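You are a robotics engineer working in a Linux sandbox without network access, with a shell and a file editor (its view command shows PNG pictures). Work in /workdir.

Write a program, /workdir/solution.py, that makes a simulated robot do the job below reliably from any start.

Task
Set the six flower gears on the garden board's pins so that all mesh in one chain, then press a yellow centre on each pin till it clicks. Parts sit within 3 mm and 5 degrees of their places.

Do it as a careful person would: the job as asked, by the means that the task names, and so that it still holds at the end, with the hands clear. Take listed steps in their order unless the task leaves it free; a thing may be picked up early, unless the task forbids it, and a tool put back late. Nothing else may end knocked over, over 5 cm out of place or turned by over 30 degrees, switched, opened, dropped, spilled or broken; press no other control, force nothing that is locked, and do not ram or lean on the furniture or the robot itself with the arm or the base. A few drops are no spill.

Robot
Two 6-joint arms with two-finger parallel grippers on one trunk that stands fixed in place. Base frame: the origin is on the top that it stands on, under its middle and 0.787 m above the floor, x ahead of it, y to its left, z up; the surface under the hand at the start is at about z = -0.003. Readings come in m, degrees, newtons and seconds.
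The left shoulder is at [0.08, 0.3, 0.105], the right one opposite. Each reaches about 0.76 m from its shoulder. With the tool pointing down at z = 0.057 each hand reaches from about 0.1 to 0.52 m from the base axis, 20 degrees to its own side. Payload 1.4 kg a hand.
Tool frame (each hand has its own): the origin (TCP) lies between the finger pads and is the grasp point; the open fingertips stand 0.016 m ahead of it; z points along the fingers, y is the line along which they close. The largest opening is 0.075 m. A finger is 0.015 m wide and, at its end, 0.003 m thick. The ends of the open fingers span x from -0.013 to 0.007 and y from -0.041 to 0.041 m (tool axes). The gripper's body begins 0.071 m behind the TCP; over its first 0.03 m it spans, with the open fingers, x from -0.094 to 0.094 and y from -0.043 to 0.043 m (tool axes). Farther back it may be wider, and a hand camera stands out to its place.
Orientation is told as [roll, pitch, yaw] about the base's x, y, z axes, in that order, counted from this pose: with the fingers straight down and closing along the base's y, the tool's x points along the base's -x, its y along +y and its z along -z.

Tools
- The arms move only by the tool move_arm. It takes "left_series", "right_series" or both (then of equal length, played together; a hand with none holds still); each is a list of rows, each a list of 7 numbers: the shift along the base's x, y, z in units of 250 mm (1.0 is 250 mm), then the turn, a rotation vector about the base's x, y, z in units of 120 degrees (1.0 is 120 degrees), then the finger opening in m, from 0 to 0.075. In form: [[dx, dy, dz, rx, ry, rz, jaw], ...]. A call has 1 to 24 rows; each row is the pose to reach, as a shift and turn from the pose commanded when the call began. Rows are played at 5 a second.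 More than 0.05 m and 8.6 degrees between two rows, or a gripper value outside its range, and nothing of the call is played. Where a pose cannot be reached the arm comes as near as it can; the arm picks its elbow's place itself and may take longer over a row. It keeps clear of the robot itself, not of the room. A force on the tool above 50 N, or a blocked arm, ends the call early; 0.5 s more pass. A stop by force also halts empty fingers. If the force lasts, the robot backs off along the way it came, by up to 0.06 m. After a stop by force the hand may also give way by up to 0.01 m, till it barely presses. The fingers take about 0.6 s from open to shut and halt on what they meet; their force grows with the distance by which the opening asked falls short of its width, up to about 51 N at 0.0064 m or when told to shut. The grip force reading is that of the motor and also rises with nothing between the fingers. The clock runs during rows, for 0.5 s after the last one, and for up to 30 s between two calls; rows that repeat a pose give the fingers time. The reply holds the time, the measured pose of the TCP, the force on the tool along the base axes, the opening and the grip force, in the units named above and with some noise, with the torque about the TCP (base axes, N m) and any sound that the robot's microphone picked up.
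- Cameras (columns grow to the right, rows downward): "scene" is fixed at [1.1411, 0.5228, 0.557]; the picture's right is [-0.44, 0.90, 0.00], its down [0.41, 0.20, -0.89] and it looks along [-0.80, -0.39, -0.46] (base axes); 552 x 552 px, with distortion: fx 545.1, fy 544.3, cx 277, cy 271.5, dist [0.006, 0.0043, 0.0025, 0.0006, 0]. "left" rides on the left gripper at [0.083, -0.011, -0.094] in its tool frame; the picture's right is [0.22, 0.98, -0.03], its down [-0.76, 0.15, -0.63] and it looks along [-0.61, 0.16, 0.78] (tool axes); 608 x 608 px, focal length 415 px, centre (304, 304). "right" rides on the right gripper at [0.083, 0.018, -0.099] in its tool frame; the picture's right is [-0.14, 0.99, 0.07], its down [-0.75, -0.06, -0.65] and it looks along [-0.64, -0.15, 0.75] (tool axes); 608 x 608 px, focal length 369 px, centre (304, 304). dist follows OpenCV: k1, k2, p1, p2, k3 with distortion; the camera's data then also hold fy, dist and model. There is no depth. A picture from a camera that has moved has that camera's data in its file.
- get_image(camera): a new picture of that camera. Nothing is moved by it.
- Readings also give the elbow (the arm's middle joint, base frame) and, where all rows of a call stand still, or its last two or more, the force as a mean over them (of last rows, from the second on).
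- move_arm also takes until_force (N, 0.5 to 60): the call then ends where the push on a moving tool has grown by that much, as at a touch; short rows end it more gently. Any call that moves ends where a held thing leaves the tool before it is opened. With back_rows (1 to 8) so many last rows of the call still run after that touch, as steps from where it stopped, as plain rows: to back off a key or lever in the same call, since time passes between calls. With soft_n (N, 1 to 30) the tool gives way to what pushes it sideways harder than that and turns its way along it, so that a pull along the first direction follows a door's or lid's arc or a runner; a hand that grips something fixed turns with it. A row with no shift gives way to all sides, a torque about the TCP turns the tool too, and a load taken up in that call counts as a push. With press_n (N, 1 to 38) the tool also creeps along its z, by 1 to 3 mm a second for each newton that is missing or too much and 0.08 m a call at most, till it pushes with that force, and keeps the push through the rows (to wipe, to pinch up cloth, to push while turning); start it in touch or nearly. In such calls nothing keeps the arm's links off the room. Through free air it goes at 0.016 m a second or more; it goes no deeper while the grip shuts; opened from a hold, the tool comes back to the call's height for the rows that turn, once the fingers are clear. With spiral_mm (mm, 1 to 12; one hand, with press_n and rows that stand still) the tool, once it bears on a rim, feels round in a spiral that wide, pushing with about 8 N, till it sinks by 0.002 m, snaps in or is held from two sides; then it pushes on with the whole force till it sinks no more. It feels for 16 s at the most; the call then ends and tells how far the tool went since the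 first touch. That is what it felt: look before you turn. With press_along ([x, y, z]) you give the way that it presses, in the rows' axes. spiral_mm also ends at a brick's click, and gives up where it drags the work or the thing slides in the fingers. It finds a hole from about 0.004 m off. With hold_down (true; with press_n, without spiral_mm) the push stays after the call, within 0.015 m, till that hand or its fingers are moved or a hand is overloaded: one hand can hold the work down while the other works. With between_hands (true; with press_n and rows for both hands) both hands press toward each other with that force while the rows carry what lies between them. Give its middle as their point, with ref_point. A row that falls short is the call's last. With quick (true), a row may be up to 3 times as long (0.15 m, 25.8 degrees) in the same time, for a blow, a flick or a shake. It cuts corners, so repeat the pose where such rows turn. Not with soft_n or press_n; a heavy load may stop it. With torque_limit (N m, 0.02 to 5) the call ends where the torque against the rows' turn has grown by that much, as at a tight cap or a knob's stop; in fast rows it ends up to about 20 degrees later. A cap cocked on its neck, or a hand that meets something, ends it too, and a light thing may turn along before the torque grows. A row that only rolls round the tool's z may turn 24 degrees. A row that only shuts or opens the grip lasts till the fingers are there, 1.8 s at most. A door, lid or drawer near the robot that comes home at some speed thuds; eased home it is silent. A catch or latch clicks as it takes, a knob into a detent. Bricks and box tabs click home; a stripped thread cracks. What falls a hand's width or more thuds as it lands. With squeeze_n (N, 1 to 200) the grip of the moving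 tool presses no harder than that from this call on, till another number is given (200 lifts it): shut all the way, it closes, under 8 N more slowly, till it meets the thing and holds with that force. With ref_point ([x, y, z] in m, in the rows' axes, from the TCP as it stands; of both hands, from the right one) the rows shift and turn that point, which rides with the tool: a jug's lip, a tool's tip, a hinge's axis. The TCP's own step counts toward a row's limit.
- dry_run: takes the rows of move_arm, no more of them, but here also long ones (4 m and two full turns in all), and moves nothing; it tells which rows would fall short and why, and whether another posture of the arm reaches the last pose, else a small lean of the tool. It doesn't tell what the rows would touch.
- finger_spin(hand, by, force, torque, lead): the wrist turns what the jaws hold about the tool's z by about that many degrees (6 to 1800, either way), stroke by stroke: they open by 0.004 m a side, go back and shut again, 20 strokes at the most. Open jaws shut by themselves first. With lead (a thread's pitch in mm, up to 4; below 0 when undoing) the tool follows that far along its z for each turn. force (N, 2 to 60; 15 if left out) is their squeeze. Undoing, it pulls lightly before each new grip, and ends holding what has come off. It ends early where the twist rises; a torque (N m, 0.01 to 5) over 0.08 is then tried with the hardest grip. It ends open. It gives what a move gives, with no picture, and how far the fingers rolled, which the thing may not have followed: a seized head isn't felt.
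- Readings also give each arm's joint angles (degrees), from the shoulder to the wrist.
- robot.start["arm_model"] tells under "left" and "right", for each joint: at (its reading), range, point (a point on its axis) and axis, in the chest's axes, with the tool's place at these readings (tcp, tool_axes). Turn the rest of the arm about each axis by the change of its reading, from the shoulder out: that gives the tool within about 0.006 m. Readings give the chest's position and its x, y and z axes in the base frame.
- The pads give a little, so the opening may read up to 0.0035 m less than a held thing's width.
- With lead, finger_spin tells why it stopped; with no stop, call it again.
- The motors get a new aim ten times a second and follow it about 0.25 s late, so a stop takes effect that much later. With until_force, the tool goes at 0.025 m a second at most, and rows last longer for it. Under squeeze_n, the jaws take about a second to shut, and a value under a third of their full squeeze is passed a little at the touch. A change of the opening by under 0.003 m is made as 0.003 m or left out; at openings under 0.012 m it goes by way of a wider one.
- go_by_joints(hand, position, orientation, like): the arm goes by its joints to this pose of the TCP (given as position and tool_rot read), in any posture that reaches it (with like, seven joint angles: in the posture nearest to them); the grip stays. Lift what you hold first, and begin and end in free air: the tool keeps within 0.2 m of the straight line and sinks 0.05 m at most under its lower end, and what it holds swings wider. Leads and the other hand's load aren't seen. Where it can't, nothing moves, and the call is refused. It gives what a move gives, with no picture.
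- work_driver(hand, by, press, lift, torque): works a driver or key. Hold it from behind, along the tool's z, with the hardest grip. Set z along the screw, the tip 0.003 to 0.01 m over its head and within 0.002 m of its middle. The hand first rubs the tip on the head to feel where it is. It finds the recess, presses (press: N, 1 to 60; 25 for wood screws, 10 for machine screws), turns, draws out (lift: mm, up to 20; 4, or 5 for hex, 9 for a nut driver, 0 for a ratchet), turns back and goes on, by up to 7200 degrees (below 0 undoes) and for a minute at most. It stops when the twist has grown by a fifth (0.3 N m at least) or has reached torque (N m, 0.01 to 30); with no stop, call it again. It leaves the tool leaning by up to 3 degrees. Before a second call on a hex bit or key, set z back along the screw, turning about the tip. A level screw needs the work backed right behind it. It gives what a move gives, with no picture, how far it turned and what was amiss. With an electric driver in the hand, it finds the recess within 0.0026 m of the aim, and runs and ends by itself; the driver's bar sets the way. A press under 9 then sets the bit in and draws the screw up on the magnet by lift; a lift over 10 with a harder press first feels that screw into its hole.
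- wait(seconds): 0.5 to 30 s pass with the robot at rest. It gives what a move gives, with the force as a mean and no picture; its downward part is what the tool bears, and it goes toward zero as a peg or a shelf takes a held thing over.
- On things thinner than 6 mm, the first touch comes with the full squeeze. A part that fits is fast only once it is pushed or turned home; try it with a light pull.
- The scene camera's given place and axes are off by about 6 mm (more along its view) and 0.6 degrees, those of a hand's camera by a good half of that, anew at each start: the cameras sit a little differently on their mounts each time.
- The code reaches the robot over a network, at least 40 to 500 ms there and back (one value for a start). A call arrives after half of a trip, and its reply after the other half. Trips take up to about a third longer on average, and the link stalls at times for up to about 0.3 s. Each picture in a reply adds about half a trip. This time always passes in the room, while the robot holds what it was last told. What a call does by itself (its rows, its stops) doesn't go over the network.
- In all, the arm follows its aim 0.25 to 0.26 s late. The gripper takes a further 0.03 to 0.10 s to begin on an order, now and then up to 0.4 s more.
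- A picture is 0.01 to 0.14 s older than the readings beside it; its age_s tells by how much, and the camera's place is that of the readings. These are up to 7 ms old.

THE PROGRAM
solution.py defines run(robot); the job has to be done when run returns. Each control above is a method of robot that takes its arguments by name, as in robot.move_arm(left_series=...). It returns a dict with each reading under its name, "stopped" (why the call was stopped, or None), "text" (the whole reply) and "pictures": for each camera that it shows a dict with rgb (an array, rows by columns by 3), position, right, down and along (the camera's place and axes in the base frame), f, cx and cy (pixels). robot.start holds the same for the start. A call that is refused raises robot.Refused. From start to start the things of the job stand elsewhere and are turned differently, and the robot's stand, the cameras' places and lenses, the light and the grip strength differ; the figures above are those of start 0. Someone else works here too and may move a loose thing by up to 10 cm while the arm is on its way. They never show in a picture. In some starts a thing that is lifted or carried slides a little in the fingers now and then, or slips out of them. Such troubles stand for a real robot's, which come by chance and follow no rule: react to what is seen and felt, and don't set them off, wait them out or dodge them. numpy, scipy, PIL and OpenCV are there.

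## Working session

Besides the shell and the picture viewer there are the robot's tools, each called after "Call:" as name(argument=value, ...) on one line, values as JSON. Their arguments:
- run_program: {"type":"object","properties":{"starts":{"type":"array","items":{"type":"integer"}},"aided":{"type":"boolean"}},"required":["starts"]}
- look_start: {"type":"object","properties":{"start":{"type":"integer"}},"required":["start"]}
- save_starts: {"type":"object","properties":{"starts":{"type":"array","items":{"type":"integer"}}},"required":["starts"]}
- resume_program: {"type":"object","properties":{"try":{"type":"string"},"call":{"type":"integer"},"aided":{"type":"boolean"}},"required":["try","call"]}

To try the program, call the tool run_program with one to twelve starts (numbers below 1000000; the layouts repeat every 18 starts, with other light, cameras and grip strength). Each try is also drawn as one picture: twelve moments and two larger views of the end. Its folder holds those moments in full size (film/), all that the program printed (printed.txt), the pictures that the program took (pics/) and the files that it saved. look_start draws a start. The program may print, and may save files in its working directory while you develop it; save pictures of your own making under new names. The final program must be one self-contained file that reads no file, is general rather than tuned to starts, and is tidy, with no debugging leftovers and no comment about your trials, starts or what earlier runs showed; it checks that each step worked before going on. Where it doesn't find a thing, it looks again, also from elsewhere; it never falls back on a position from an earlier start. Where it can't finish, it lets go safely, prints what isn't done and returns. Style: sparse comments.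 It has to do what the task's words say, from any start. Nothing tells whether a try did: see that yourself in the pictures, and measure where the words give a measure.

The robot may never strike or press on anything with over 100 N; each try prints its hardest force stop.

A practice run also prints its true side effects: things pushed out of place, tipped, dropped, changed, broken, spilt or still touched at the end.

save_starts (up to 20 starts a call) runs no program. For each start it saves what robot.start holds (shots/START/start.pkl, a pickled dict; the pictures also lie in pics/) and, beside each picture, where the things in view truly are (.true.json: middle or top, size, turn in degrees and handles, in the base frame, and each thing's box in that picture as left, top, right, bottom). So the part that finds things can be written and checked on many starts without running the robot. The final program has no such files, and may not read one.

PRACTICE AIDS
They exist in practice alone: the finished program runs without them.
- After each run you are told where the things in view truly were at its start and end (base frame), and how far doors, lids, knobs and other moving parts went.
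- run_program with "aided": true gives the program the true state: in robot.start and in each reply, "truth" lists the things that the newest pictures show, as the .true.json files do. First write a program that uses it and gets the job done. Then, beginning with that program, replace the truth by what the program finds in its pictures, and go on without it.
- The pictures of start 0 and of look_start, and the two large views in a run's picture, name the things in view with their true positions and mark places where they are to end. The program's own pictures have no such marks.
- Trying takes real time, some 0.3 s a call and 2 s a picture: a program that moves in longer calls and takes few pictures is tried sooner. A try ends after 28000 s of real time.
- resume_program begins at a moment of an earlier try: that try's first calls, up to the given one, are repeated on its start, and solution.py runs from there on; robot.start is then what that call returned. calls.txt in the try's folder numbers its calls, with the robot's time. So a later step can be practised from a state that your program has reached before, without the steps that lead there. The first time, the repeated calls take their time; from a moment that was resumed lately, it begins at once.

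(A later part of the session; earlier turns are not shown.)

View /workdir/v/a.png

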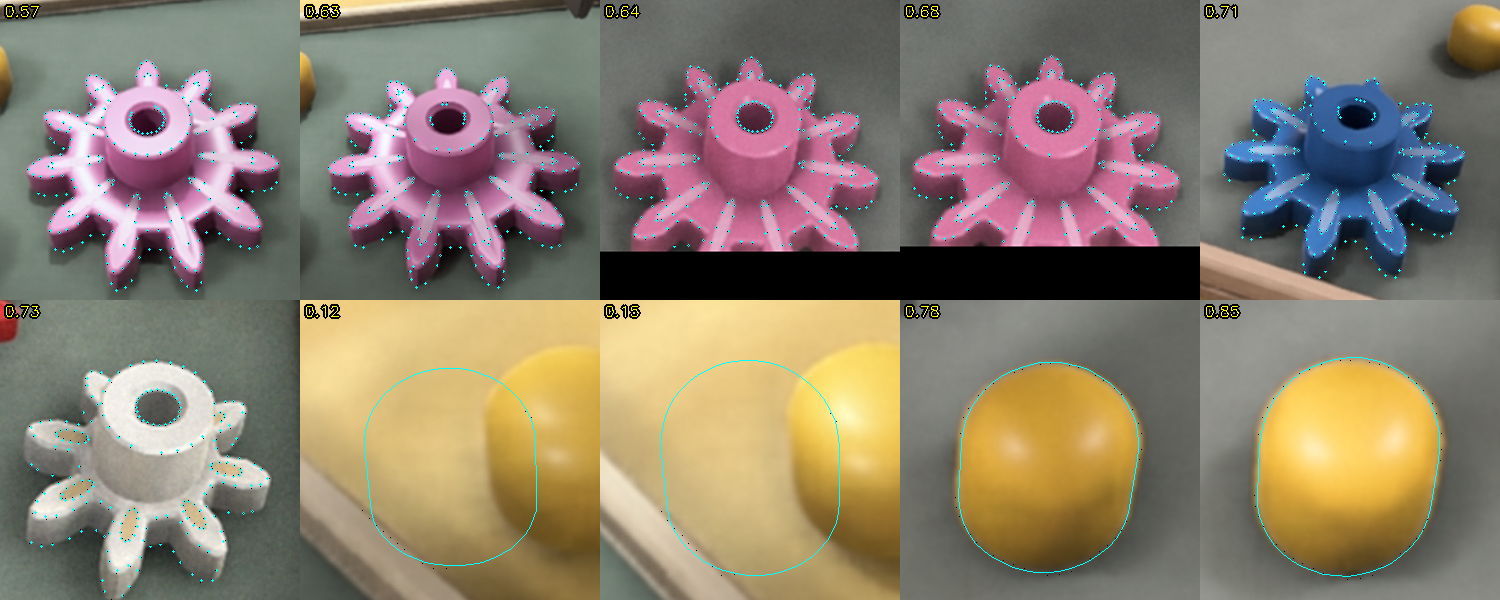

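```bash
cd /workdir && ls && wc -l src/*.py && cat src/kin.py src/view.py
```

```text
dump.py
lib.py
mont.py
pics
runs
shots
solution.py
src
start0
t1.py
t2.py
t3.py
t4.py
t5.py
t6.py
t7.py
t8.py
t9.py
v
  266 src/board.py
  100 src/kin.py
  225 src/parts.py
   46 src/probe1.py
   51 src/probe2.py
   38 src/probe_base.py
  159 src/view.py
  885 total
import math
from types import SimpleNamespace as Record

import numpy as np
import cv2

UP = np.array([0.0, 0.0, 1.0])
FINGERS_DOWN = np.diag([-1.0, 1.0, -1.0])
RAD = math.pi / 180
MM = 0.001


def unit(v):
    return np.asarray(v, float) / (np.linalg.norm(v) + 1e-12)


def rot(v):
    return cv2.Rodrigues(np.asarray(v, float))[0]


def rotvec(R):
    return cv2.Rodrigues(np.ascontiguousarray(R))[0].ravel()


def frame(R=None, p=(0, 0, 0)):
    T = np.eye(4)
    if R is not None:
        T[:3, :3] = R
    T[:3, 3] = p
    return T


def inv(T):
    return frame(T[:3, :3].T, -T[:3, :3].T @ T[:3, 3])


def apply(T, p):
    return np.asarray(p, float) @ T[:3, :3].T + T[:3, 3]


def tool_axes(yaw, lean):
    """Fingers down, leaning outward by lean, facing yaw (degrees)."""
    return rot(UP * yaw * RAD) @ rot([0, -lean * RAD, 0]) @ FINGERS_DOWN


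class Chain:
    """One arm's kinematics; angles in degrees."""
    JOINTS = [0, 1, 3, 4, 5, 6]

    def __init__(self, model, chest):
        self.at = np.array(model["at"])[self.JOINTS]
        self.range = np.array(model["range"])[self.JOINTS]
        self.point = np.array(model["point"])[self.JOINTS] + chest
        self.axis = np.array([unit(model["axis"][j]) for j in self.JOINTS])
        self.skew = np.cross(np.eye(3), self.axis[:, None])
        u, _, vt = np.linalg.svd(np.array(model["tool_axes"]).T)
        self.tool = frame(u @ vt, np.array(model["tcp"]) + chest)
        self.foot = self.point[0, :2]

    def forward(self, q):
        """The tool's pose, and each joint's place and axis."""
        a = ((q - self.at) * RAD)[:, None, None]
        turns = np.eye(3) + np.sin(a) * self.skew + (1 - np.cos(a)) * (self.skew @ self.skew)
        R, t, points, axes = np.eye(3), np.zeros(3), np.empty((6, 3)), np.empty((6, 3))
        for j in range(6):
            points[j], axes[j] = R @ self.point[j] + t, R @ self.axis[j]
            R = R @ turns[j]
            t = points[j] - R @ self.point[j]
        return frame(R, t) @ self.tool, points, axes

    def solve(self, T, q=None):
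        q = self.at.copy() if q is None else np.array(q, float)
        for _ in range(30):
            now, points, axes = self.forward(q)
            e = np.concatenate([T[:3, 3] - now[:3, 3], 0.2 * rotvec(T[:3, :3] @ now[:3, :3].T)])
            if e @ e < 1e-8:
                return q
            arm = now[:3, 3] - points
            J = np.hstack([axes[:, [1, 2, 0]] * arm[:, [2, 0, 1]] - axes[:, [2, 0, 1]] * arm[:, [1, 2, 0]], 0.2 * axes])
            step = J @ np.linalg.solve(J.T @ J + 1e-5 * np.eye(6), e) / RAD
            step *= min(1.0, 30 / (np.abs(step).max() + 1e-9))
            new = np.clip(q + step, self.range[:, 0], self.range[:, 1])
            if np.abs(new - q).max() < 1e-3:
                break
            q = new
        return None

    def weight_torques(self, q):
        T, p, axes = self.forward(q)
        centres = np.array([(p[1] + p[2]) / 2, (p[2] + p[3]) / 2, p[4], T[:3, 3] - 0.1 * T[:3, 2]])
        weights = np.array([12, 9, 7, 8])[:, None]
        levers = [((centres[j - 1:] - p[j]) * weights[j - 1:]).sum(0) for j in (1, 2, 3)]
        return np.array([a[1] * m[0] - a[0] * m[1] for a, m in zip(axes[1:4], levers)])

    # Joint offsets (degrees), sag (degrees per N m), the foot's place, and the camera's mount about the TCP.
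    ERROR_SPREAD = np.r_[1, 1, 1.5, 4, 3, 4, 0.15, 0.2, 0.2, [1.5 * MM] * 3, [0.3 * MM] * 3, [0.3 * RAD] * 3]

    def corrected(self, q, read, error):
        offset = error[:6] + np.r_[0, (error[6:9] + 0.2) * self.weight_torques(q), 0, 0]
        return frame(None, error[9:12]) @ self.forward(q + offset)[0] @ inv(self.forward(q)[0]) @ read


# ---------------------------------------------------------------- pictures

def fit(residuals, x, rounds=6, eps=1e-5):
    """Gauss-Newton; residuals(x) gives (data under a Cauchy loss, priors)."""
    x = np.array(x, float)
    for _ in range(rounds):
        data, prior = residuals(x)
        r = np.r_[data, prior]
        J = np.array([np.concatenate(residuals(x + d)) - r for d in np.eye(len(x)) * eps]).T / eps
        w = np.r_[1 / (1 + (data / 2) ** 2), np.ones(len(prior))]
        H = J.T @ (J * w[:, None]) + 1e-9 * np.eye(len(x))
        step = np.linalg.solve(H, -J.T @ (w * r))
        x += step
        if step @ H @ step < 0.01:
            break
    return x, np.linalg.inv(H)


def nudged(T, x):
    return T @ frame(rot(x[3:6]), x[:3])


def sample(image, uv):
    flat = np.nan_to_num(uv.reshape(-1, 2)).astype(np.float32)
    count = len(flat)
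    grid = np.zeros((count // 1024 + 1, 1024, 2), np.float32)
    grid.reshape(-1, 2)[:count] = flat
    out = cv2.remap(image, grid, None, cv2.INTER_LINEAR, borderMode=cv2.BORDER_REPLICATE)
    return out.reshape((-1,) + image.shape[2:])[:count].reshape(uv.shape[:-1] + image.shape[2:])


def peak(response, steps, reach=1.5):
    """Sub-pixel place and height of the maximum along the last axis."""
    top = response.max(-1, keepdims=True)
    near = np.abs(steps - steps[response.argmax(-1)][..., None]) <= reach
    w = np.maximum(response - 0.6 * top, 0) * near + 1e-9 * near
    return (w * steps).sum(-1) / w.sum(-1), top[..., 0]


def blur(image, sigma):
    return cv2.GaussianBlur(image, (0, 0), sigma)


def grow(mask, radius):
    disc = cv2.getStructuringElement(cv2.MORPH_ELLIPSE, (2 * radius + 1,) * 2)
    return cv2.dilate(mask.astype(np.uint8), disc) > 0


def shrink(mask, radius):
    return ~grow(~mask, radius)


def circle(count, start=0.0):
    a = start + np.arange(count) * 2 * math.pi / count
    return np.c_[np.cos(a), np.sin(a), np.zeros(count)]


def box(xs, ys, zs):
    return np.array([[x, y, z] for x in xs for y in ys for z in zs], float)


def flat3(xy, z=0.0):
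    xy = np.asarray(xy, float)[..., :2]
    return np.concatenate([xy, np.full(xy.shape[:-1] + (1,), z)], -1)


class View:
    def __init__(self, picture):
        self.rgb = np.ascontiguousarray(picture["rgb"], np.uint8)
        self.size = np.array(self.rgb.shape[1::-1])
        self.f = np.array([picture["f"], picture.get("fy", picture["f"])])
        self.centre = np.array([picture["cx"], picture["cy"]]) - 0.5
        u, _, vt = np.linalg.svd(np.array([picture["right"], picture["down"], picture["along"]]).T)
        self.pose = frame(u @ vt, picture["position"])
        self.smooth = blur(self.rgb.astype(np.float32), 0.7)
        self.clear = np.ones(self.rgb.shape[:2], bool)
        self.hue, self.sat, self.val = cv2.split(cv2.cvtColor(blur(self.smooth, 0.8), cv2.COLOR_RGB2HSV))

    def pixels(self, p):
        return self.f * p[..., :2] / np.maximum(p[..., 2:], 1e-3) + self.centre

    def project(self, p):
        return self.pixels(apply(inv(self.pose), p))

    def rays(self, uv):
        return flat3((np.asarray(uv, float) - self.centre) / self.f, 1.0)

    def on_plane(self, uv, z, pose=None):
        pose = self.pose if pose is None else pose
        d = self.rays(uv) @ pose[:3, :3].T
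        return pose[:3, 3] + d * (z - pose[2, 3]) / np.minimum(d[..., 2:], -1e-3)

    def lookup(self, mask, uv, margin=2):
        inside = ((uv >= margin) & (uv <= self.size - 1 - margin)).all(-1)
        ij = np.clip(np.round(uv), 0, self.size - 1).astype(int)
        return inside & mask[ij[..., 1], ij[..., 0]]

    def sees(self, uv, margin=2):
        return self.lookup(self.clear, uv, margin)

    def cover(self, hulls):
        """Mask of convex bodies, each given by its corners in the camera's frame."""
        mask = np.zeros(self.rgb.shape[:2], np.uint8)
        for hull in hulls:
            hull = hull[hull[:, 2] > 0.01]
            if len(hull) > 2:
                cv2.fillConvexPoly(mask, cv2.convexHull(np.round(self.pixels(hull)).astype(np.int32)), 1)
        return mask > 0

    def normals(self, p, tangent):
        uv = self.pixels(p)
        t = self.pixels(p + 1e-4 * tangent) - uv
        t /= np.linalg.norm(t, axis=-1, keepdims=True) + 1e-12
        return uv, np.stack([t[..., 1], -t[..., 0]], -1)


# ---------------------------------------------------------------- the gripper in its own camera

FINGER_OUTLINE = np.array([[-33.4, 0.75, -15], [-7, 0, 16.5], [5.25, 0, 15.5], [5.25, 2.5, 16.1], [5.1, 6.3, -4]]) * MM
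FINGER_SECTIONS = [(16.5, -7, 5.5, 3), (-16, -35, 6, 9), (-50, -60, 9, 27), (-75, -68, 10, 26)]


def gripper_hulls(width):
    sections = [box((back, front), (0, thick), (z,)) * MM + [0, width / 2, 0]
                for z, back, front, thick in FINGER_SECTIONS]
    fingers = [np.vstack(pair) * [1, side, 1] for pair in zip(sections, sections[1:]) for side in (1, -1)]
    return fingers + [box((-0.07, 0.012), (-0.055, 0.055), (-0.068, -0.12))]


def find_mount(view, mount, width):
    """The camera's true place on the gripper, from the outline of the fingers."""
    shares = [np.linspace(0.1, 0.9, n)[:, None] for n in (14, 6, 4, 12)]
    pieces = list(zip(FINGER_OUTLINE, FINGER_OUTLINE[1:], shares))
    outline = np.vstack([a + t * (b - a) for a, b, t in pieces]) + [0, width / 2, 0]
    tangent = np.vstack([unit(b - a) + 0 * t for a, b, t in pieces])
    outline, tangent = np.array([outline, outline * [1, -1, 1]]), np.array([tangent, tangent * [-1, 1, -1]])
    grey = view.smooth.mean(2)
    level = np.log(grey + 20)
    shifts = np.mgrid[-26:27, -26:27].reshape(2, -1).T[:, None]
    steps = np.arange(-4, 4.1, 0.25)
    x = np.zeros(6)
    for coarse in (True, False, False):
        to_camera = inv(nudged(mount, x))
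        uv, n = view.normals(apply(to_camera, outline), tangent @ to_camera[:3, :3].T)
        for k in range(2 if coarse else 0):
            contrast = sample(level, uv[k] + shifts + 2 * n[k]) - sample(level, uv[k] + shifts - 2 * n[k])
            uv[k] += shifts[np.minimum(contrast, 0.5).sum(1).argmax()]
        line = uv[..., None, :] + steps[:, None] * n[..., None, :]
        offset, _ = peak(sample(grey, line + 0.7 * n[..., None, :]) - sample(grey, line - 0.7 * n[..., None, :]), steps)
        edge = uv + offset[..., None] * n

        def residuals(y):
            miss = ((view.pixels(apply(inv(nudged(mount, y)), outline)) - edge) * n).sum(-1)
            return miss.ravel() / 0.5, y / [0.003, 0.003, 0.005, 0.006, 0.006, 0.006]

        x, _ = fit(residuals, x)
    return nudged(mount, x), np.abs(residuals(x)[0]).mean() < 1.2
```

```bash
cd /workdir && cat src/board.py src/parts.py
```

```text
# ---------------------------------------------------------------- the board

# Sizes are those of a set whose gears have a module of 5 mm; the set's scale is measured.
PRINT_HALF = np.array([146.7, 81.85]) * MM
WASHER_RADIUS, WASHER_HEIGHT = 8.5 * MM, 1.0 * MM
PIN_RADIUS, PIN_HEIGHT = 3.7 * MM, 33 * MM
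DARK, LIGHT, WASHER = 0, 1, 2


def greenness(rgb):
    return (rgb[..., 1] - np.maximum(rgb[..., 0], rgb[..., 2])) / (rgb[..., 1] + 15)


def print_mask(view, region):
    """The board's green print, where it reaches into region, and how green it is."""
    green = greenness(blur(view.smooth, 0.8))
    seed = region & view.clear & (view.hue > 70) & (view.hue < 120) & (view.sat > 0.18)
    if seed.sum() < 300:
        return np.zeros_like(seed), 0.0
    level = np.median(green[seed])
    mask = shrink((green > 0.35 * level) & (view.hue < 130) & (view.sat > 0.45 * np.median(view.sat[seed])), 1)
    count, labels = cv2.connectedComponents((grow(mask, 1) & view.clear).astype(np.uint8))
    inside, area = np.bincount(labels[seed], minlength=count), np.bincount(labels.ravel())
    keep = (inside > 100) & (inside > 0.3 * area)
    keep[0] = False
    return keep[labels], level


def print_edges(view, mask):
    contours, _ = cv2.findContours(mask.astype(np.uint8), cv2.RETR_EXTERNAL, cv2.CHAIN_APPROX_NONE)
    rims = [c[:, 0].astype(float) for c in contours if len(c) > 30]
    if not rims:
        return np.zeros((0, 2)), np.zeros((0, 2))
    uv = np.vstack(rims)[::5]
    t = np.vstack([np.roll(c, -5, 0) - np.roll(c, 5, 0) for c in rims])[::5]
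    length = np.linalg.norm(t, axis=1, keepdims=True) + 1e-9
    n = np.c_[-t[:, 1], t[:, 0]] / length
    steps = np.arange(-3, 3.1, 0.25)
    line = uv[:, None] + steps[:, None] * n[:, None]
    tint = view.smooth[..., 1] - view.smooth[..., 0]
    offset, height = peak(sample(tint, line - n[:, None]) - sample(tint, line + n[:, None]), steps)
    good = (sample(tint, uv + 3 * n) < 0) & view.sees(uv + 4 * n, 3) & view.sees(uv - 4 * n, 3)
    good &= (height > 8) & (length[:, 0] > 9)
    return (uv + offset[:, None] * n)[good], n[good]


def maxima(response, floor, spacing):
    rows, cols = np.nonzero((response > floor) & (response >= cv2.dilate(response, np.ones((spacing, spacing)))))
    order = np.argsort(-response[rows, cols])
    return np.c_[cols, rows][order]


class Board:
    """A map of the board's top (outline, flecks, washers) that a camera is located against."""

    def __init__(self, pose, scale):
        self.pose, self.scale = pose, scale
        self.half = PRINT_HALF * scale
        self.marks, self.kinds = np.zeros((0, 3)), np.zeros(0, int)
        self.pins = np.zeros((0, 3))

    def rescale(self, factor):
        self.scale, self.half = self.scale * factor, self.half * factor
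        self.marks, self.pins = self.marks * factor, self.pins * factor

    def beyond(self, points):
        return (np.abs(apply(inv(self.pose), points)[..., :2]) - self.half).max(-1)

    def rim_points(self, view, to_camera, image, centres, radii, count):
        """Steepest rise of image along spokes round each centre."""
        spokes = circle(count)
        line = view.pixels(apply(to_camera, centres[:, None, None] + spokes[:, None] * radii[:, None]))
        out = line[:, :, -1] - line[:, :, 0]
        out /= np.linalg.norm(out, axis=-1, keepdims=True) + 1e-9
        rise = sample(image, line + out[:, :, None]) - sample(image, line - out[:, :, None])
        radius, height = peak(rise * (1 - 30 * (radii - radii[0])), radii, 1.2 * MM)
        rim = spokes * radius[..., None]
        return rim[..., :2], height, view.pixels(apply(to_camera, centres[:, None] + rim)) + 2.5 * out

    def flecks(self, view, to_camera, mask, centres, sign):
        shade = sign * np.log(view.smooth @ np.float32([0.45, 0.35, 0.2]) + 10)
        good = np.ones(len(centres), bool)
        for _ in range(2):
            rim, height, outside = self.rim_points(view, to_camera, shade, centres, np.arange(0.5, 9.5, 0.2) * MM, 20)
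            x, y = rim[..., 0] / MM, rim[..., 1] / MM
            A = np.stack([x * x, x * y, y * y, x, y], -1)
            k = np.linalg.solve(A.transpose(0, 2, 1) @ A + 1e-9 * np.eye(5), A.sum(1)[..., None])
            miss = np.sqrt(((A @ k - 1) ** 2).mean((1, 2))) / 2
            a, b, c, d, e = k[..., 0].T
            det = np.maximum(4 * a * c - b * b, 1e-9)
            shift = np.c_[b * e - 2 * c * d, b * d - 2 * a * e] / det[:, None]
            good &= np.abs(shift).max(1) < 5
            centres = centres + flat3(np.clip(shift, -5, 5)) * MM
        typical = np.median(height, 1)
        good &= (miss < 0.075) & (typical > 0.03) & (height.min(1) > 0.25 * typical)
        good &= (view.lookup(mask, outside).mean(1) > 0.85) & view.sees(outside).all(1)
        return centres[good]

    def washers(self, view, to_camera, mask, centres):
        rgb = view.smooth
        tint = (2 * rgb[..., 1] - rgb[..., 0] - rgb[..., 2]) / blur(rgb[..., 1] + 10, 5)
        eye, size = inv(to_camera)[:3, 3], WASHER_RADIUS * self.scale
        spokes, found = circle(48)[:, :2], []
        for centre in flat3(centres, WASHER_HEIGHT * self.scale / 2):
            for span in (0.35, 0.2):
                radii = size * np.linspace(1 - span, 1 + span, 31)
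                rim, height, outside = (v[0] for v in self.rim_points(view, to_camera, tint, centre[None], radii, 48))
                use = view.lookup(mask, outside) & (spokes @ unit((centre - eye)[:2]) < 0.78)
                use &= height > max(0.03, 0.35 * np.percentile(height, 80))
                A, radius, w = np.c_[spokes, np.ones(48)], np.linalg.norm(rim, axis=1), use * 1.0
                for _ in range(4):
                    k = np.linalg.lstsq(A * w[:, None], radius * w, rcond=None)[0]
                    w = use / np.sqrt(1 + ((A @ k - radius) / (0.3 * MM)) ** 2)
                centre = centre + flat3(k)
            if (use & (np.abs(A @ k - radius) < 0.6 * MM)).sum() >= 27 and abs(k[2] / size - 1) < 0.15:
                found.append(centre)
        return np.array(found).reshape(-1, 3)

    def features(self, view, camera, mask):
        """Pixels and kinds of the flecks and washers in view."""
        step, corner = 0.8 * MM, -self.half - 0.02
        to_camera = inv(camera)
        grid = np.stack(np.meshgrid(*[np.arange(c, -c, step) for c in corner]), -1)
        uv = view.pixels(apply(to_camera, flat3(grid)))
        top, green, seen = sample(view.smooth, uv), view.lookup(mask, uv).astype(np.float32), view.sees(uv)
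        shade = np.log(top @ np.float32([0.45, 0.35, 0.2]) + 10)
        spot = (blur(shade, 2.2) - blur(shade, 5)) * (blur(green, 7) > 0.5) * seen
        r = np.hypot(*np.mgrid[-18:19, -18:19]) * step / (WASHER_RADIUS * self.scale)
        inner, outer = (r > 0.45) & (r < 0.9), (r > 1.15) & (r < 1.45)
        tint = np.clip((2 * top[..., 1] - top[..., 0] - top[..., 2]) / (top[..., 1] + 10), 0, None)
        tint = np.minimum(tint / (0.8 * np.median(tint[green > 0]) + 1e-6), 1) if green.any() else green
        ring = cv2.filter2D(tint * green, -1, outer / outer.sum()) - cv2.filter2D(tint, -1, inner / inner.sum())
        pixels, kinds = [], []
        for kind, response, floor in ((DARK, -spot, 0.02), (LIGHT, spot, 0.015), (WASHER, ring * seen, 0.35)):
            centres = flat3(corner + step * maxima(response, floor, 15 if kind == WASHER else 7)[:120])
            if len(centres) and kind == WASHER:
                centres = self.washers(view, to_camera, mask, centres[:12])
            elif len(centres):
                centres = self.flecks(view, to_camera, mask, centres, 1 if kind == DARK else -1)
            for i, c in enumerate(centres):
                if i == 0 or np.linalg.norm(centres[:i] - c, axis=1).min() > 2 * MM:
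                    pixels.append(view.pixels(apply(to_camera, c)))
                    kinds.append(kind)
        return np.array(pixels).reshape(-1, 2), np.array(kinds, int)

    def edge_misses(self, view, camera, uv, side, half=None):
        half = self.half if half is None else half
        ends = apply(inv(camera), flat3(np.array([[1, -1], [1, 1], [-1, 1], [-1, -1], [1, -1]]) * half))
        lines = np.cross(ends[:-1], ends[1:])
        lines *= view.f[0] / np.linalg.norm(lines[:, :2], axis=1, keepdims=True)
        return (view.rays(uv) * lines[side]).sum(1)

    def match_edges(self, view, camera, uv, n, slack):
        along = np.c_[-n[:, 1], n[:, 0]]
        p = view.on_plane(uv, 0, camera)
        t = view.on_plane(uv + along, 0, camera) - p
        facing = (np.arctan2(t[:, 1], t[:, 0]) / RAD + 90) / 90
        side = np.round(facing).astype(int) % 4
        good = (np.abs(facing - np.round(facing)) < 0.25) & ((np.abs(p[:, :2]) - self.half).max(1) < 0.02 + slack * MM)
        good &= np.abs(self.edge_misses(view, camera, uv, side)) < slack
        return uv[good], side[good]

    def match_marks(self, view, camera, uv, kinds, slack):
        if not len(uv) or not len(self.marks):
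            return np.zeros(0, int), np.zeros(0, int)
        gap = np.linalg.norm(uv[:, None] - view.pixels(apply(inv(camera), self.marks)), axis=2)
        gap[kinds[:, None] != self.kinds] = 1e9
        seen = np.nonzero(gap.min(1) < slack)[0]
        return seen, gap.argmin(1)[seen]

    def slides(self, view, camera, uv, kinds, reach):
        """Camera poses, slid along the board, that lay most features on the map."""
        points, options = view.on_plane(uv, 0, camera), []
        i, j = np.nonzero(kinds[:, None] == self.kinds)
        for turn in np.arange(-4, 4.1, 2) if len(i) else ():
            R, middle = rot(UP * turn * RAD), points.mean(0)
            turned = frame(R, middle - R @ middle)
            gaps = flat3(self.marks[j] - apply(turned, points)[i])
            gaps = gaps[np.linalg.norm(gaps, axis=1) < reach]
            if len(gaps):
                votes = np.exp(-(np.linalg.norm(gaps[:, None] - gaps, axis=2) / (2.5 * MM)) ** 2).sum(1)
                options.append((votes.max(), frame(None, gaps[votes.argmax()]) @ turned @ camera))
        return [pose for _, pose in sorted(options, key=lambda o: -o[0])[:2]]

    def locate(self, view, guess, shift=0.005, turn=1.5):
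        """The camera's pose over the board, from a guess good to about shift (m) and turn (degrees)."""
        corners = box(*[np.linspace(-h, h, 9) for h in self.half + shift], (0,))
        mask, _ = print_mask(view, view.cover([apply(inv(guess), corners)]))
        rim, normals = print_edges(view, mask)
        spread = np.r_[[shift] * 3, [turn * RAD] * 3]

        def solve(x, edges, marks, pixels, noise):
            def residuals(y):
                camera = nudged(guess, y)
                miss = (view.pixels(apply(inv(camera), marks)) - pixels).ravel()
                return np.r_[self.edge_misses(view, camera, *edges) / (noise + 0.8), miss / noise], y / spread
            return fit(residuals, x, 4)

        x, none = np.zeros(6), np.zeros((0, 3))
        for slack in [s for s in (120, 60, 30, 15, 6) if s < 15 + 4000 * shift]:
            x, _ = solve(x, self.match_edges(view, nudged(guess, x), rim, normals, slack), none, none[:, :2], slack / 6)
        rough = nudged(guess, x)
        uv, kinds = self.features(view, rough, mask)
        best = None
        for camera in [rough] + self.slides(view, rough, uv, kinds, 0.01 + 2 * shift):
            change = inv(guess) @ camera
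            x = np.r_[change[:3, 3], rotvec(change[:3, :3])]
            for slack in (8, 4, 2):
                edges = self.match_edges(view, nudged(guess, x), rim, normals, slack + 0.5)
                seen, index = self.match_marks(view, nudged(guess, x), uv, kinds, slack)
                x, cov = solve(x, edges, self.marks[index], uv[seen], slack / 6)
            camera = nudged(guess, x)
            seen, index = self.match_marks(view, camera, uv, kinds, 1.5)
            if best is None or len(seen) > len(best.seen):
                best = Record(view=view, camera=camera, cov=cov, edges=edges, uv=uv, kinds=kinds, seen=seen, index=index)
            if len(seen) >= 0.8 * len(uv):
                break
        return best

    def absorb(self, sight):
        fresh = np.setdiff1d(np.arange(len(sight.uv)), self.match_marks(sight.view, sight.camera, sight.uv, sight.kinds, 4)[0])
        for i in fresh:
            z = WASHER_HEIGHT * self.scale / 2 if sight.kinds[i] == WASHER else 0.0
            mark = sight.view.on_plane(sight.uv[i], z, sight.camera)
            if (np.abs(mark[:2]) < self.half).all():
                self.marks, self.kinds = np.vstack([self.marks, mark]), np.r_[self.kinds, sight.kinds[i]]

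    def adjust(self, sights, least):
        """Bundle adjustment of the map and the sights; drops marks seen in fewer than least sights."""
        def rematch():
            for s in sights:
                s.seen, s.index = self.match_marks(s.view, s.camera, s.uv, s.kinds, 3)
            return np.bincount(np.concatenate([s.index for s in sights]), minlength=len(self.marks))

        keep = rematch() >= least
        self.marks, self.kinds = self.marks[keep], self.kinds[keep]
        self.votes = rematch()
        size = 2 * len(self.marks) + 1
        for _ in range(3):
            H, g, blocks = np.eye(size) / 0.01 ** 2, np.zeros(size), []
            H[-1, -1] = 1 / (0.5 * MM) ** 2
            for s in sights:
                def misses(x):
                    camera = nudged(s.camera, x)
                    marks = s.view.pixels(apply(inv(camera), self.marks[s.index] + [x[6], x[7], 0])) - s.uv[s.seen]
                    edges = self.edge_misses(s.view, camera, *s.edges, self.half + [0, x[8]])
                    return np.r_[marks.ravel() / 0.3, edges / 1.2, x[:3] / 0.02, x[3:6] / 0.1]

                r = misses(np.zeros(9))
                w = 1 / np.sqrt(1 + (r / 2) ** 2)
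                J = np.array([misses(d) - r for d in np.eye(9) * 1e-6]).T / 1e-6 * w[:, None]
                shared, rows = np.zeros((len(r), size)), np.arange(2 * len(s.index))
                shared[:, -1] = J[:, 8]
                for k in (0, 1):
                    shared[rows, 2 * np.repeat(s.index, 2) + k] = J[rows, 6 + k]
                own = np.linalg.pinv(J[:, :6])
                reduced = shared - J[:, :6] @ (own @ shared)
                H, g = H + reduced.T @ reduced, g - reduced.T @ (r * w)
                blocks.append((own, r * w, shared))
            step = np.linalg.solve(H, g)
            self.marks = self.marks + flat3(step[:-1].reshape(-1, 2))
            self.half = self.half + [0, step[-1]]
            for s, (own, r, shared) in zip(sights, blocks):
                s.camera, s.cov = nudged(s.camera, -own @ (r + shared @ step)), own @ own.T


# ---------------------------------------------------------------- gears and centres

MODULE = 5 * MM
DISC, HUB_TOP, HUB_RADIUS, BORE_RADIUS = 8 * MM, 21.5 * MM, 11 * MM, 4.3 * MM
CRANK_ARM, CRANK_RADIUS, CRANK_TOP = 28 * MM, 5.7 * MM, 35 * MM
TOOTH = np.array([[-6.25, 3.0], [0.0, 3.1], [4.2, 1.1]]) * MM
STRIPE = np.array([12.5, -1.0, 1.5]) * MM
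CAP_RADIUS, CAP_WALL, CAP_TOP = 10.5 * MM, 10 * MM, 17 * MM
GEARS = {"white": (8, None), "blue": (10, 213), "pink": (11, 322), "orange": (12, 22), "purple": (14, 270),
         "red": (16, 355)}
STRIPE_EDGE, TOP_EDGE, OUTLINE, HUB_EDGE, BORE_EDGE = range(5)


def cylinder(radius, low, high, x=0.0):
    return np.vstack([circle(16) * radius + [x, 0, z] for z in (low, high)])


def hue_match(view, hue, width):
    return np.exp(-(((view.hue - hue + 180) % 360 - 180) / width) ** 4)


class Gear:
    def __init__(self, colour, scale):
        self.name, self.scale = colour + " gear", scale
        self.teeth, self.hue = GEARS[colour]
        self.crank = colour == "red"
        self.step = 2 * math.pi / self.teeth
        pitch = self.teeth * MODULE / 2
        self.radius, self.height = (pitch + TOOTH[2, 0]) * scale, HUB_TOP * scale
        self.grip_width, self.grip_floor = 2 * HUB_RADIUS * scale, DISC * scale
        flank = TOOTH + [pitch, 0]
        self.outline = self.around(np.vstack([flank * [1, -1], flank[::-1]]))
        self.posts = [cylinder(HUB_RADIUS, DISC, HUB_TOP) * scale]
        if self.crank:
            self.posts.append(cylinder(CRANK_RADIUS, DISC, CRANK_TOP, CRANK_ARM) * scale)

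        middle, length = (pitch + STRIPE[1] + STRIPE[0]) / 2, (pitch + STRIPE[1] - STRIPE[0]) / 2
        a = np.array([0, 30, 60, 90, 120, 150, 180, 210, 240, 270, 300, 330]) * RAD
        stripe = self.around(np.c_[middle + length * np.cos(a), STRIPE[2] * np.sin(a)], DISC)
        stripe_way = self.around(np.c_[-length * np.sin(a), STRIPE[2] * np.cos(a)])
        side = np.roll(self.outline, -1, 0) - self.outline
        tip = np.arange(len(side)) % 6 == 2
        rim = np.vstack([(self.outline + t * side)[m] for t, m in ((0.3, ~tip), (0.7, ~tip), (0.5, tip))])
        rim_way = np.vstack([side[~tip], side[~tip], side[tip]])
        ring, ring_way = circle(24), circle(24, math.pi / 2)
        groups = [(stripe, stripe_way, STRIPE_EDGE), (rim + UP * DISC * scale, rim_way, TOP_EDGE),
                  (rim, rim_way, OUTLINE), ((ring * HUB_RADIUS + UP * HUB_TOP) * scale, ring_way, HUB_EDGE),
                  ((ring * BORE_RADIUS + UP * (HUB_TOP - MM)) * scale, ring_way, BORE_EDGE)]
        self.edge = np.vstack([g[0] for g in groups])
        self.way = np.vstack([g[1] / np.linalg.norm(g[1], axis=1, keepdims=True) for g in groups])
        self.group = np.concatenate([[g[2]] * len(g[0]) for g in groups])

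        between = np.array([math.cos(self.step / 2), math.sin(self.step / 2)])
        self.probes = [self.around([[middle + k * length, 0] for k in (-0.5, 0.1, 0.65)], DISC),
                       self.around([[pitch + 2 * MM, 0]], DISC),
                       self.around([between * (pitch + MM), [pitch + 8 * MM, 0]], DISC),
                       (circle(5) * 2 * MM + UP * (HUB_TOP - MM)) * scale]

    def around(self, xy, z=0.0):
        return np.vstack([flat3(xy, z) @ rot(UP * k * self.step).T for k in range(self.teeth)]) * self.scale

    def hulls(self):
        return [cylinder(self.radius * 1.02, 0, DISC * self.scale)] + self.posts

    def colour(self, view):
        if self.hue is None:
            low = view.smooth.min(2)
            return np.clip(np.log((low + 10) / blur(low + 10, 25)) * 3, 0, 1) * np.clip(2.5 - 7 * view.sat, 0, 1)
        floor = {22: 0.4, 355: 0.35}.get(self.hue, 0.15)
        return hue_match(view, self.hue, 17 if floor > 0.2 else 26) * np.clip((view.sat - floor) / 0.25, 0, 1)

    def stripes(self, view):
        """An image in which the petals' stripes are bright."""
        r, g, b = cv2.split(np.log(view.smooth + 25))
        return 4 * ((r + g) / 2 - b) if self.hue is None else {213: r, 22: b}.get(self.hue, g)

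    def search(self, view, pose, reach, tilts):
        """Likely poses near pose, by a template's score."""
        size = view.f[0] * MM / np.linalg.norm(pose[:3, 3])
        stripes, colour, shade = self.stripes(view), blur(self.colour(view), 0.8 * size), np.log(view.val + 10)
        ridge = np.clip((blur(stripes, 0.9 * size) - blur(stripes, 2.5 * size)) / 0.12, -1, 1)
        hole = np.clip((blur(shade, 5 * size) - blur(shade, 1.5 * size)) / 0.2, -1, 1)
        maps = [m * view.clear for m in (ridge, 0.5 * colour - 0.25, 0.25 - 0.5 * colour, 0.2 * hole)]

        def best(centre, spins, span, count):
            shifts = box(*[np.linspace(-span, span, count)] * 2, (0,)) @ pose[:3, :3].T
            R = np.array([centre[:3, :3] @ rot(UP * s) for s in spins])
            score = 0
            for image, points in zip(maps, self.probes):
                p = (points @ R.transpose(0, 2, 1) + centre[:3, 3]).astype(np.float32)
                score = score + sample(image, view.pixels(p[:, None] + shifts[:, None].astype(np.float32))).mean(2)
            i, j = np.unravel_index(score.argmax(), score.shape)
            return score[i, j], frame(R[i], centre[:3, 3] + shifts[j])

        spins = (np.arange(8) - 4) / 8 * self.step
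        found = [best(pose, spins, reach, 2 * math.ceil(reach / (1.6 * MM)) + 1)]
        for tilt in tilts:
            found.append(best(found[0][1] @ frame(rot(tilt), UP * self.radius * np.linalg.norm(tilt)), spins, 6 * MM, 9))
        found.sort(key=lambda f: -f[0])
        return [best(p, spins[1:] / 4, 1.4 * MM, 5)[1] for _, p in found[:3]]

    def turn_to_crank(self, view, pose):
        wood = hue_match(view, 28, 16) * (view.sat > 0.2) * view.clear
        post = np.array([[CRANK_ARM, 0, z] for z in np.linspace(DISC + 2 * MM, CRANK_TOP, 9)]) * self.scale
        weight = np.linspace(2, 0.3, 9)
        options = [pose @ frame(rot(UP * k * self.step)) for k in range(self.teeth)]
        return max(options, key=lambda p: sample(wood, view.pixels(apply(p, post))) @ weight)

    def refine(self, view, start, prior, spread):
        stripes, colour, x = self.stripes(view), self.colour(view), np.zeros(11)
        size = view.f[0] * MM / np.linalg.norm(start[:3, 3])
        for reach, noise in ((max(3, 2 * size), 1.0), (max(2.5, 1.2 * size), 0.6), (2, 0.4), (2, 0.4)):
            pose = nudged(start, x)
            uv, n = view.normals(apply(pose, self.edge), -self.way @ pose[:3, :3].T)
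            body = np.zeros(view.clear.shape, np.uint8)
            for z in np.linspace(0, DISC * self.scale, 9):
                cv2.fillPoly(body, [np.round(view.pixels(apply(pose, self.outline + UP * z))).astype(np.int32)], 1)
            posts = [grow(view.cover([apply(pose, p)]), 2) for p in self.posts]
            use = view.sees(uv) & ((self.group >= HUB_EDGE) | ~view.lookup(posts[0], uv))
            use &= (self.group != OUTLINE) | ~view.lookup(body > 0, uv + 2 * n)
            if self.crank:
                use &= ~view.lookup(posts[1], uv)
            if use.sum() < 0.25 * len(use):
                return None
            uv, n, group, points = uv[use], n[use], self.group[use], self.edge[use]
            steps = np.arange(-reach, reach + 0.1, 0.25)
            line, half = uv[:, None] + steps[:, None] * n[:, None], 0.8 * n[:, None]
            inner, outer = sample(view.smooth, line - half), sample(view.smooth, line + half)
            response = np.linalg.norm(inner - outer, axis=2) / (inner.mean((1, 2)) + 20)[:, None]
            for kind, image in ((STRIPE_EDGE, stripes), (BORE_EDGE, -view.val), (OUTLINE, colour if self.hue else None)):
                if image is not None:
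                    rows = group == kind
                    fall = sample(image, (line - half)[rows]) - sample(image, (line + half)[rows])
                    response[rows] = fall if kind == STRIPE_EDGE and not self.hue else response[rows] * (fall > 0)
            offset, height = peak(response, steps)
            good = (height > 0.06) & (np.abs(offset) < reach - 0.4)
            edge = uv + offset[:, None] * n
            sigma = noise * np.array([1, 1.5, 2, 1.5, 1.5])[group]

            def residuals(y):
                moved = nudged(start, y)
                miss = ((view.pixels(apply(moved, points)) - edge) * n).sum(1) + y[6:][group]
                off = inv(prior) @ moved
                return (miss / sigma)[good], np.r_[np.r_[off[:3, 3], off[:2, 2]] / spread, y[6:] / 0.3]

            x, _ = fit(residuals, x, 3)
        close = np.zeros(len(good), bool)
        close[good] = np.abs(residuals(x)[0] * sigma[good]) < 0.45 + 0.12 * size
        quality = (close[group == STRIPE_EDGE].mean() + close[group != STRIPE_EDGE].mean()) / 2
        return Record(pose=nudged(start, x), quality=quality, seen=use.mean(),
                      debug=(np.nonzero(use)[0][good], edge[good], n[good], x[6:]))

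    def locate(self, view, guess, spread, reach, loose=False):
        """The gear's pose in the camera's frame; spread is the guess's doubt (x, y, z, two tilts)."""
        slope = 5.5 * MM / self.radius
        tilts = np.vstack([circle(8) * slope, circle(4) * slope / 2])
        best = None
        for options in ([], tilts)[:1 + loose]:
            for pose in self.search(view, guess, reach, options):
                if self.crank and loose:
                    pose = self.turn_to_crank(view, pose)
                found = self.refine(view, pose, guess, np.array(spread))
                if found and (best is None or found.quality > best.quality):
                    best = found
            if best and best.quality > 0.7:
                break
        return best


class Cap:
    name, crank = "yellow centre", False

    def __init__(self, scale):
        self.scale = scale
        self.radius, self.height = CAP_RADIUS * scale, CAP_TOP * scale
        self.grip_width, self.grip_floor = 2 * self.radius, 0.0
        dome = [(CAP_RADIUS * math.cos(a), CAP_WALL + (CAP_TOP - CAP_WALL) * math.sin(a))
                for a in np.linspace(0, 1.5, 10)]
        self.skin = np.vstack([circle(48) * r + UP * z for r, z in [(CAP_RADIUS, 0.0)] + dome]) * scale

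    def hulls(self):
        return [self.skin[::3]]

    def colour(self, view):
        return hue_match(view, 50, 20) * view.sat

    def locate(self, view, guess, spread, reach, loose=False):
        colour, n = self.colour(view), circle(40)[:, :2]
        size = view.f[0] * MM / np.linalg.norm(guess[:3, 3])

        def rim(pose):
            return self.skin[(view.pixels(apply(pose, self.skin)) @ n.T).argmax(0)]

        shifts = box(*[np.linspace(-reach, reach, 2 * math.ceil(reach / MM) + 1)] * 2, (0,))
        uv = view.pixels(apply(guess, rim(guess) + shifts[:, None]))
        gap = (1 + size) * n
        contrast = np.clip(sample(colour, uv - gap) - sample(colour, uv + gap), -0.2, 0.2) * view.sees(uv)
        start, x = guess @ frame(None, shifts[contrast.sum(1).argmax()]), np.zeros(3)
        for span in (2 + size, 2 + size / 2, 2):
            pose = start @ frame(None, x)
            points = rim(pose)
            uv = view.pixels(apply(pose, points))
            steps = np.arange(-span, span + 0.1, 0.25)
            line, half = uv[:, None] + steps[:, None] * n[:, None], 0.8 * n[:, None]
            fall = sample(colour, line - 2 * half) - sample(colour, line + 2 * half)
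            change = np.linalg.norm(sample(view.smooth, line - half) - sample(view.smooth, line + half), axis=2)
            offset, height = peak(change * np.clip(2 * fall / (fall.max(1, keepdims=True) + 0.02), 0, 1), steps)
            use = view.sees(uv)
            good = use & (height > 5) & (fall.max(1) > 0.06)
            if good.sum() < 10:
                return None
            edge = uv + offset[:, None] * n

            def residuals(y):
                miss = ((view.pixels(apply(start, points + y)) - edge) * n).sum(1)
                return miss[good] / 0.7, apply(inv(guess) @ start, y) / spread[:3]

            x, _ = fit(residuals, x, 3)
        close = np.abs(residuals(x)[0] * 0.7) < 0.6 + 0.12 * size
        pose = start @ frame(None, x)
        filled = sample(colour, 0.5 * (uv + uv.mean(0)))[use].mean() > 0.4
        return Record(pose=pose, quality=filled * close.sum() / use.sum(), seen=use.mean(),
                      debug=(np.nonzero(good)[0], edge[good], n[good], x))
```

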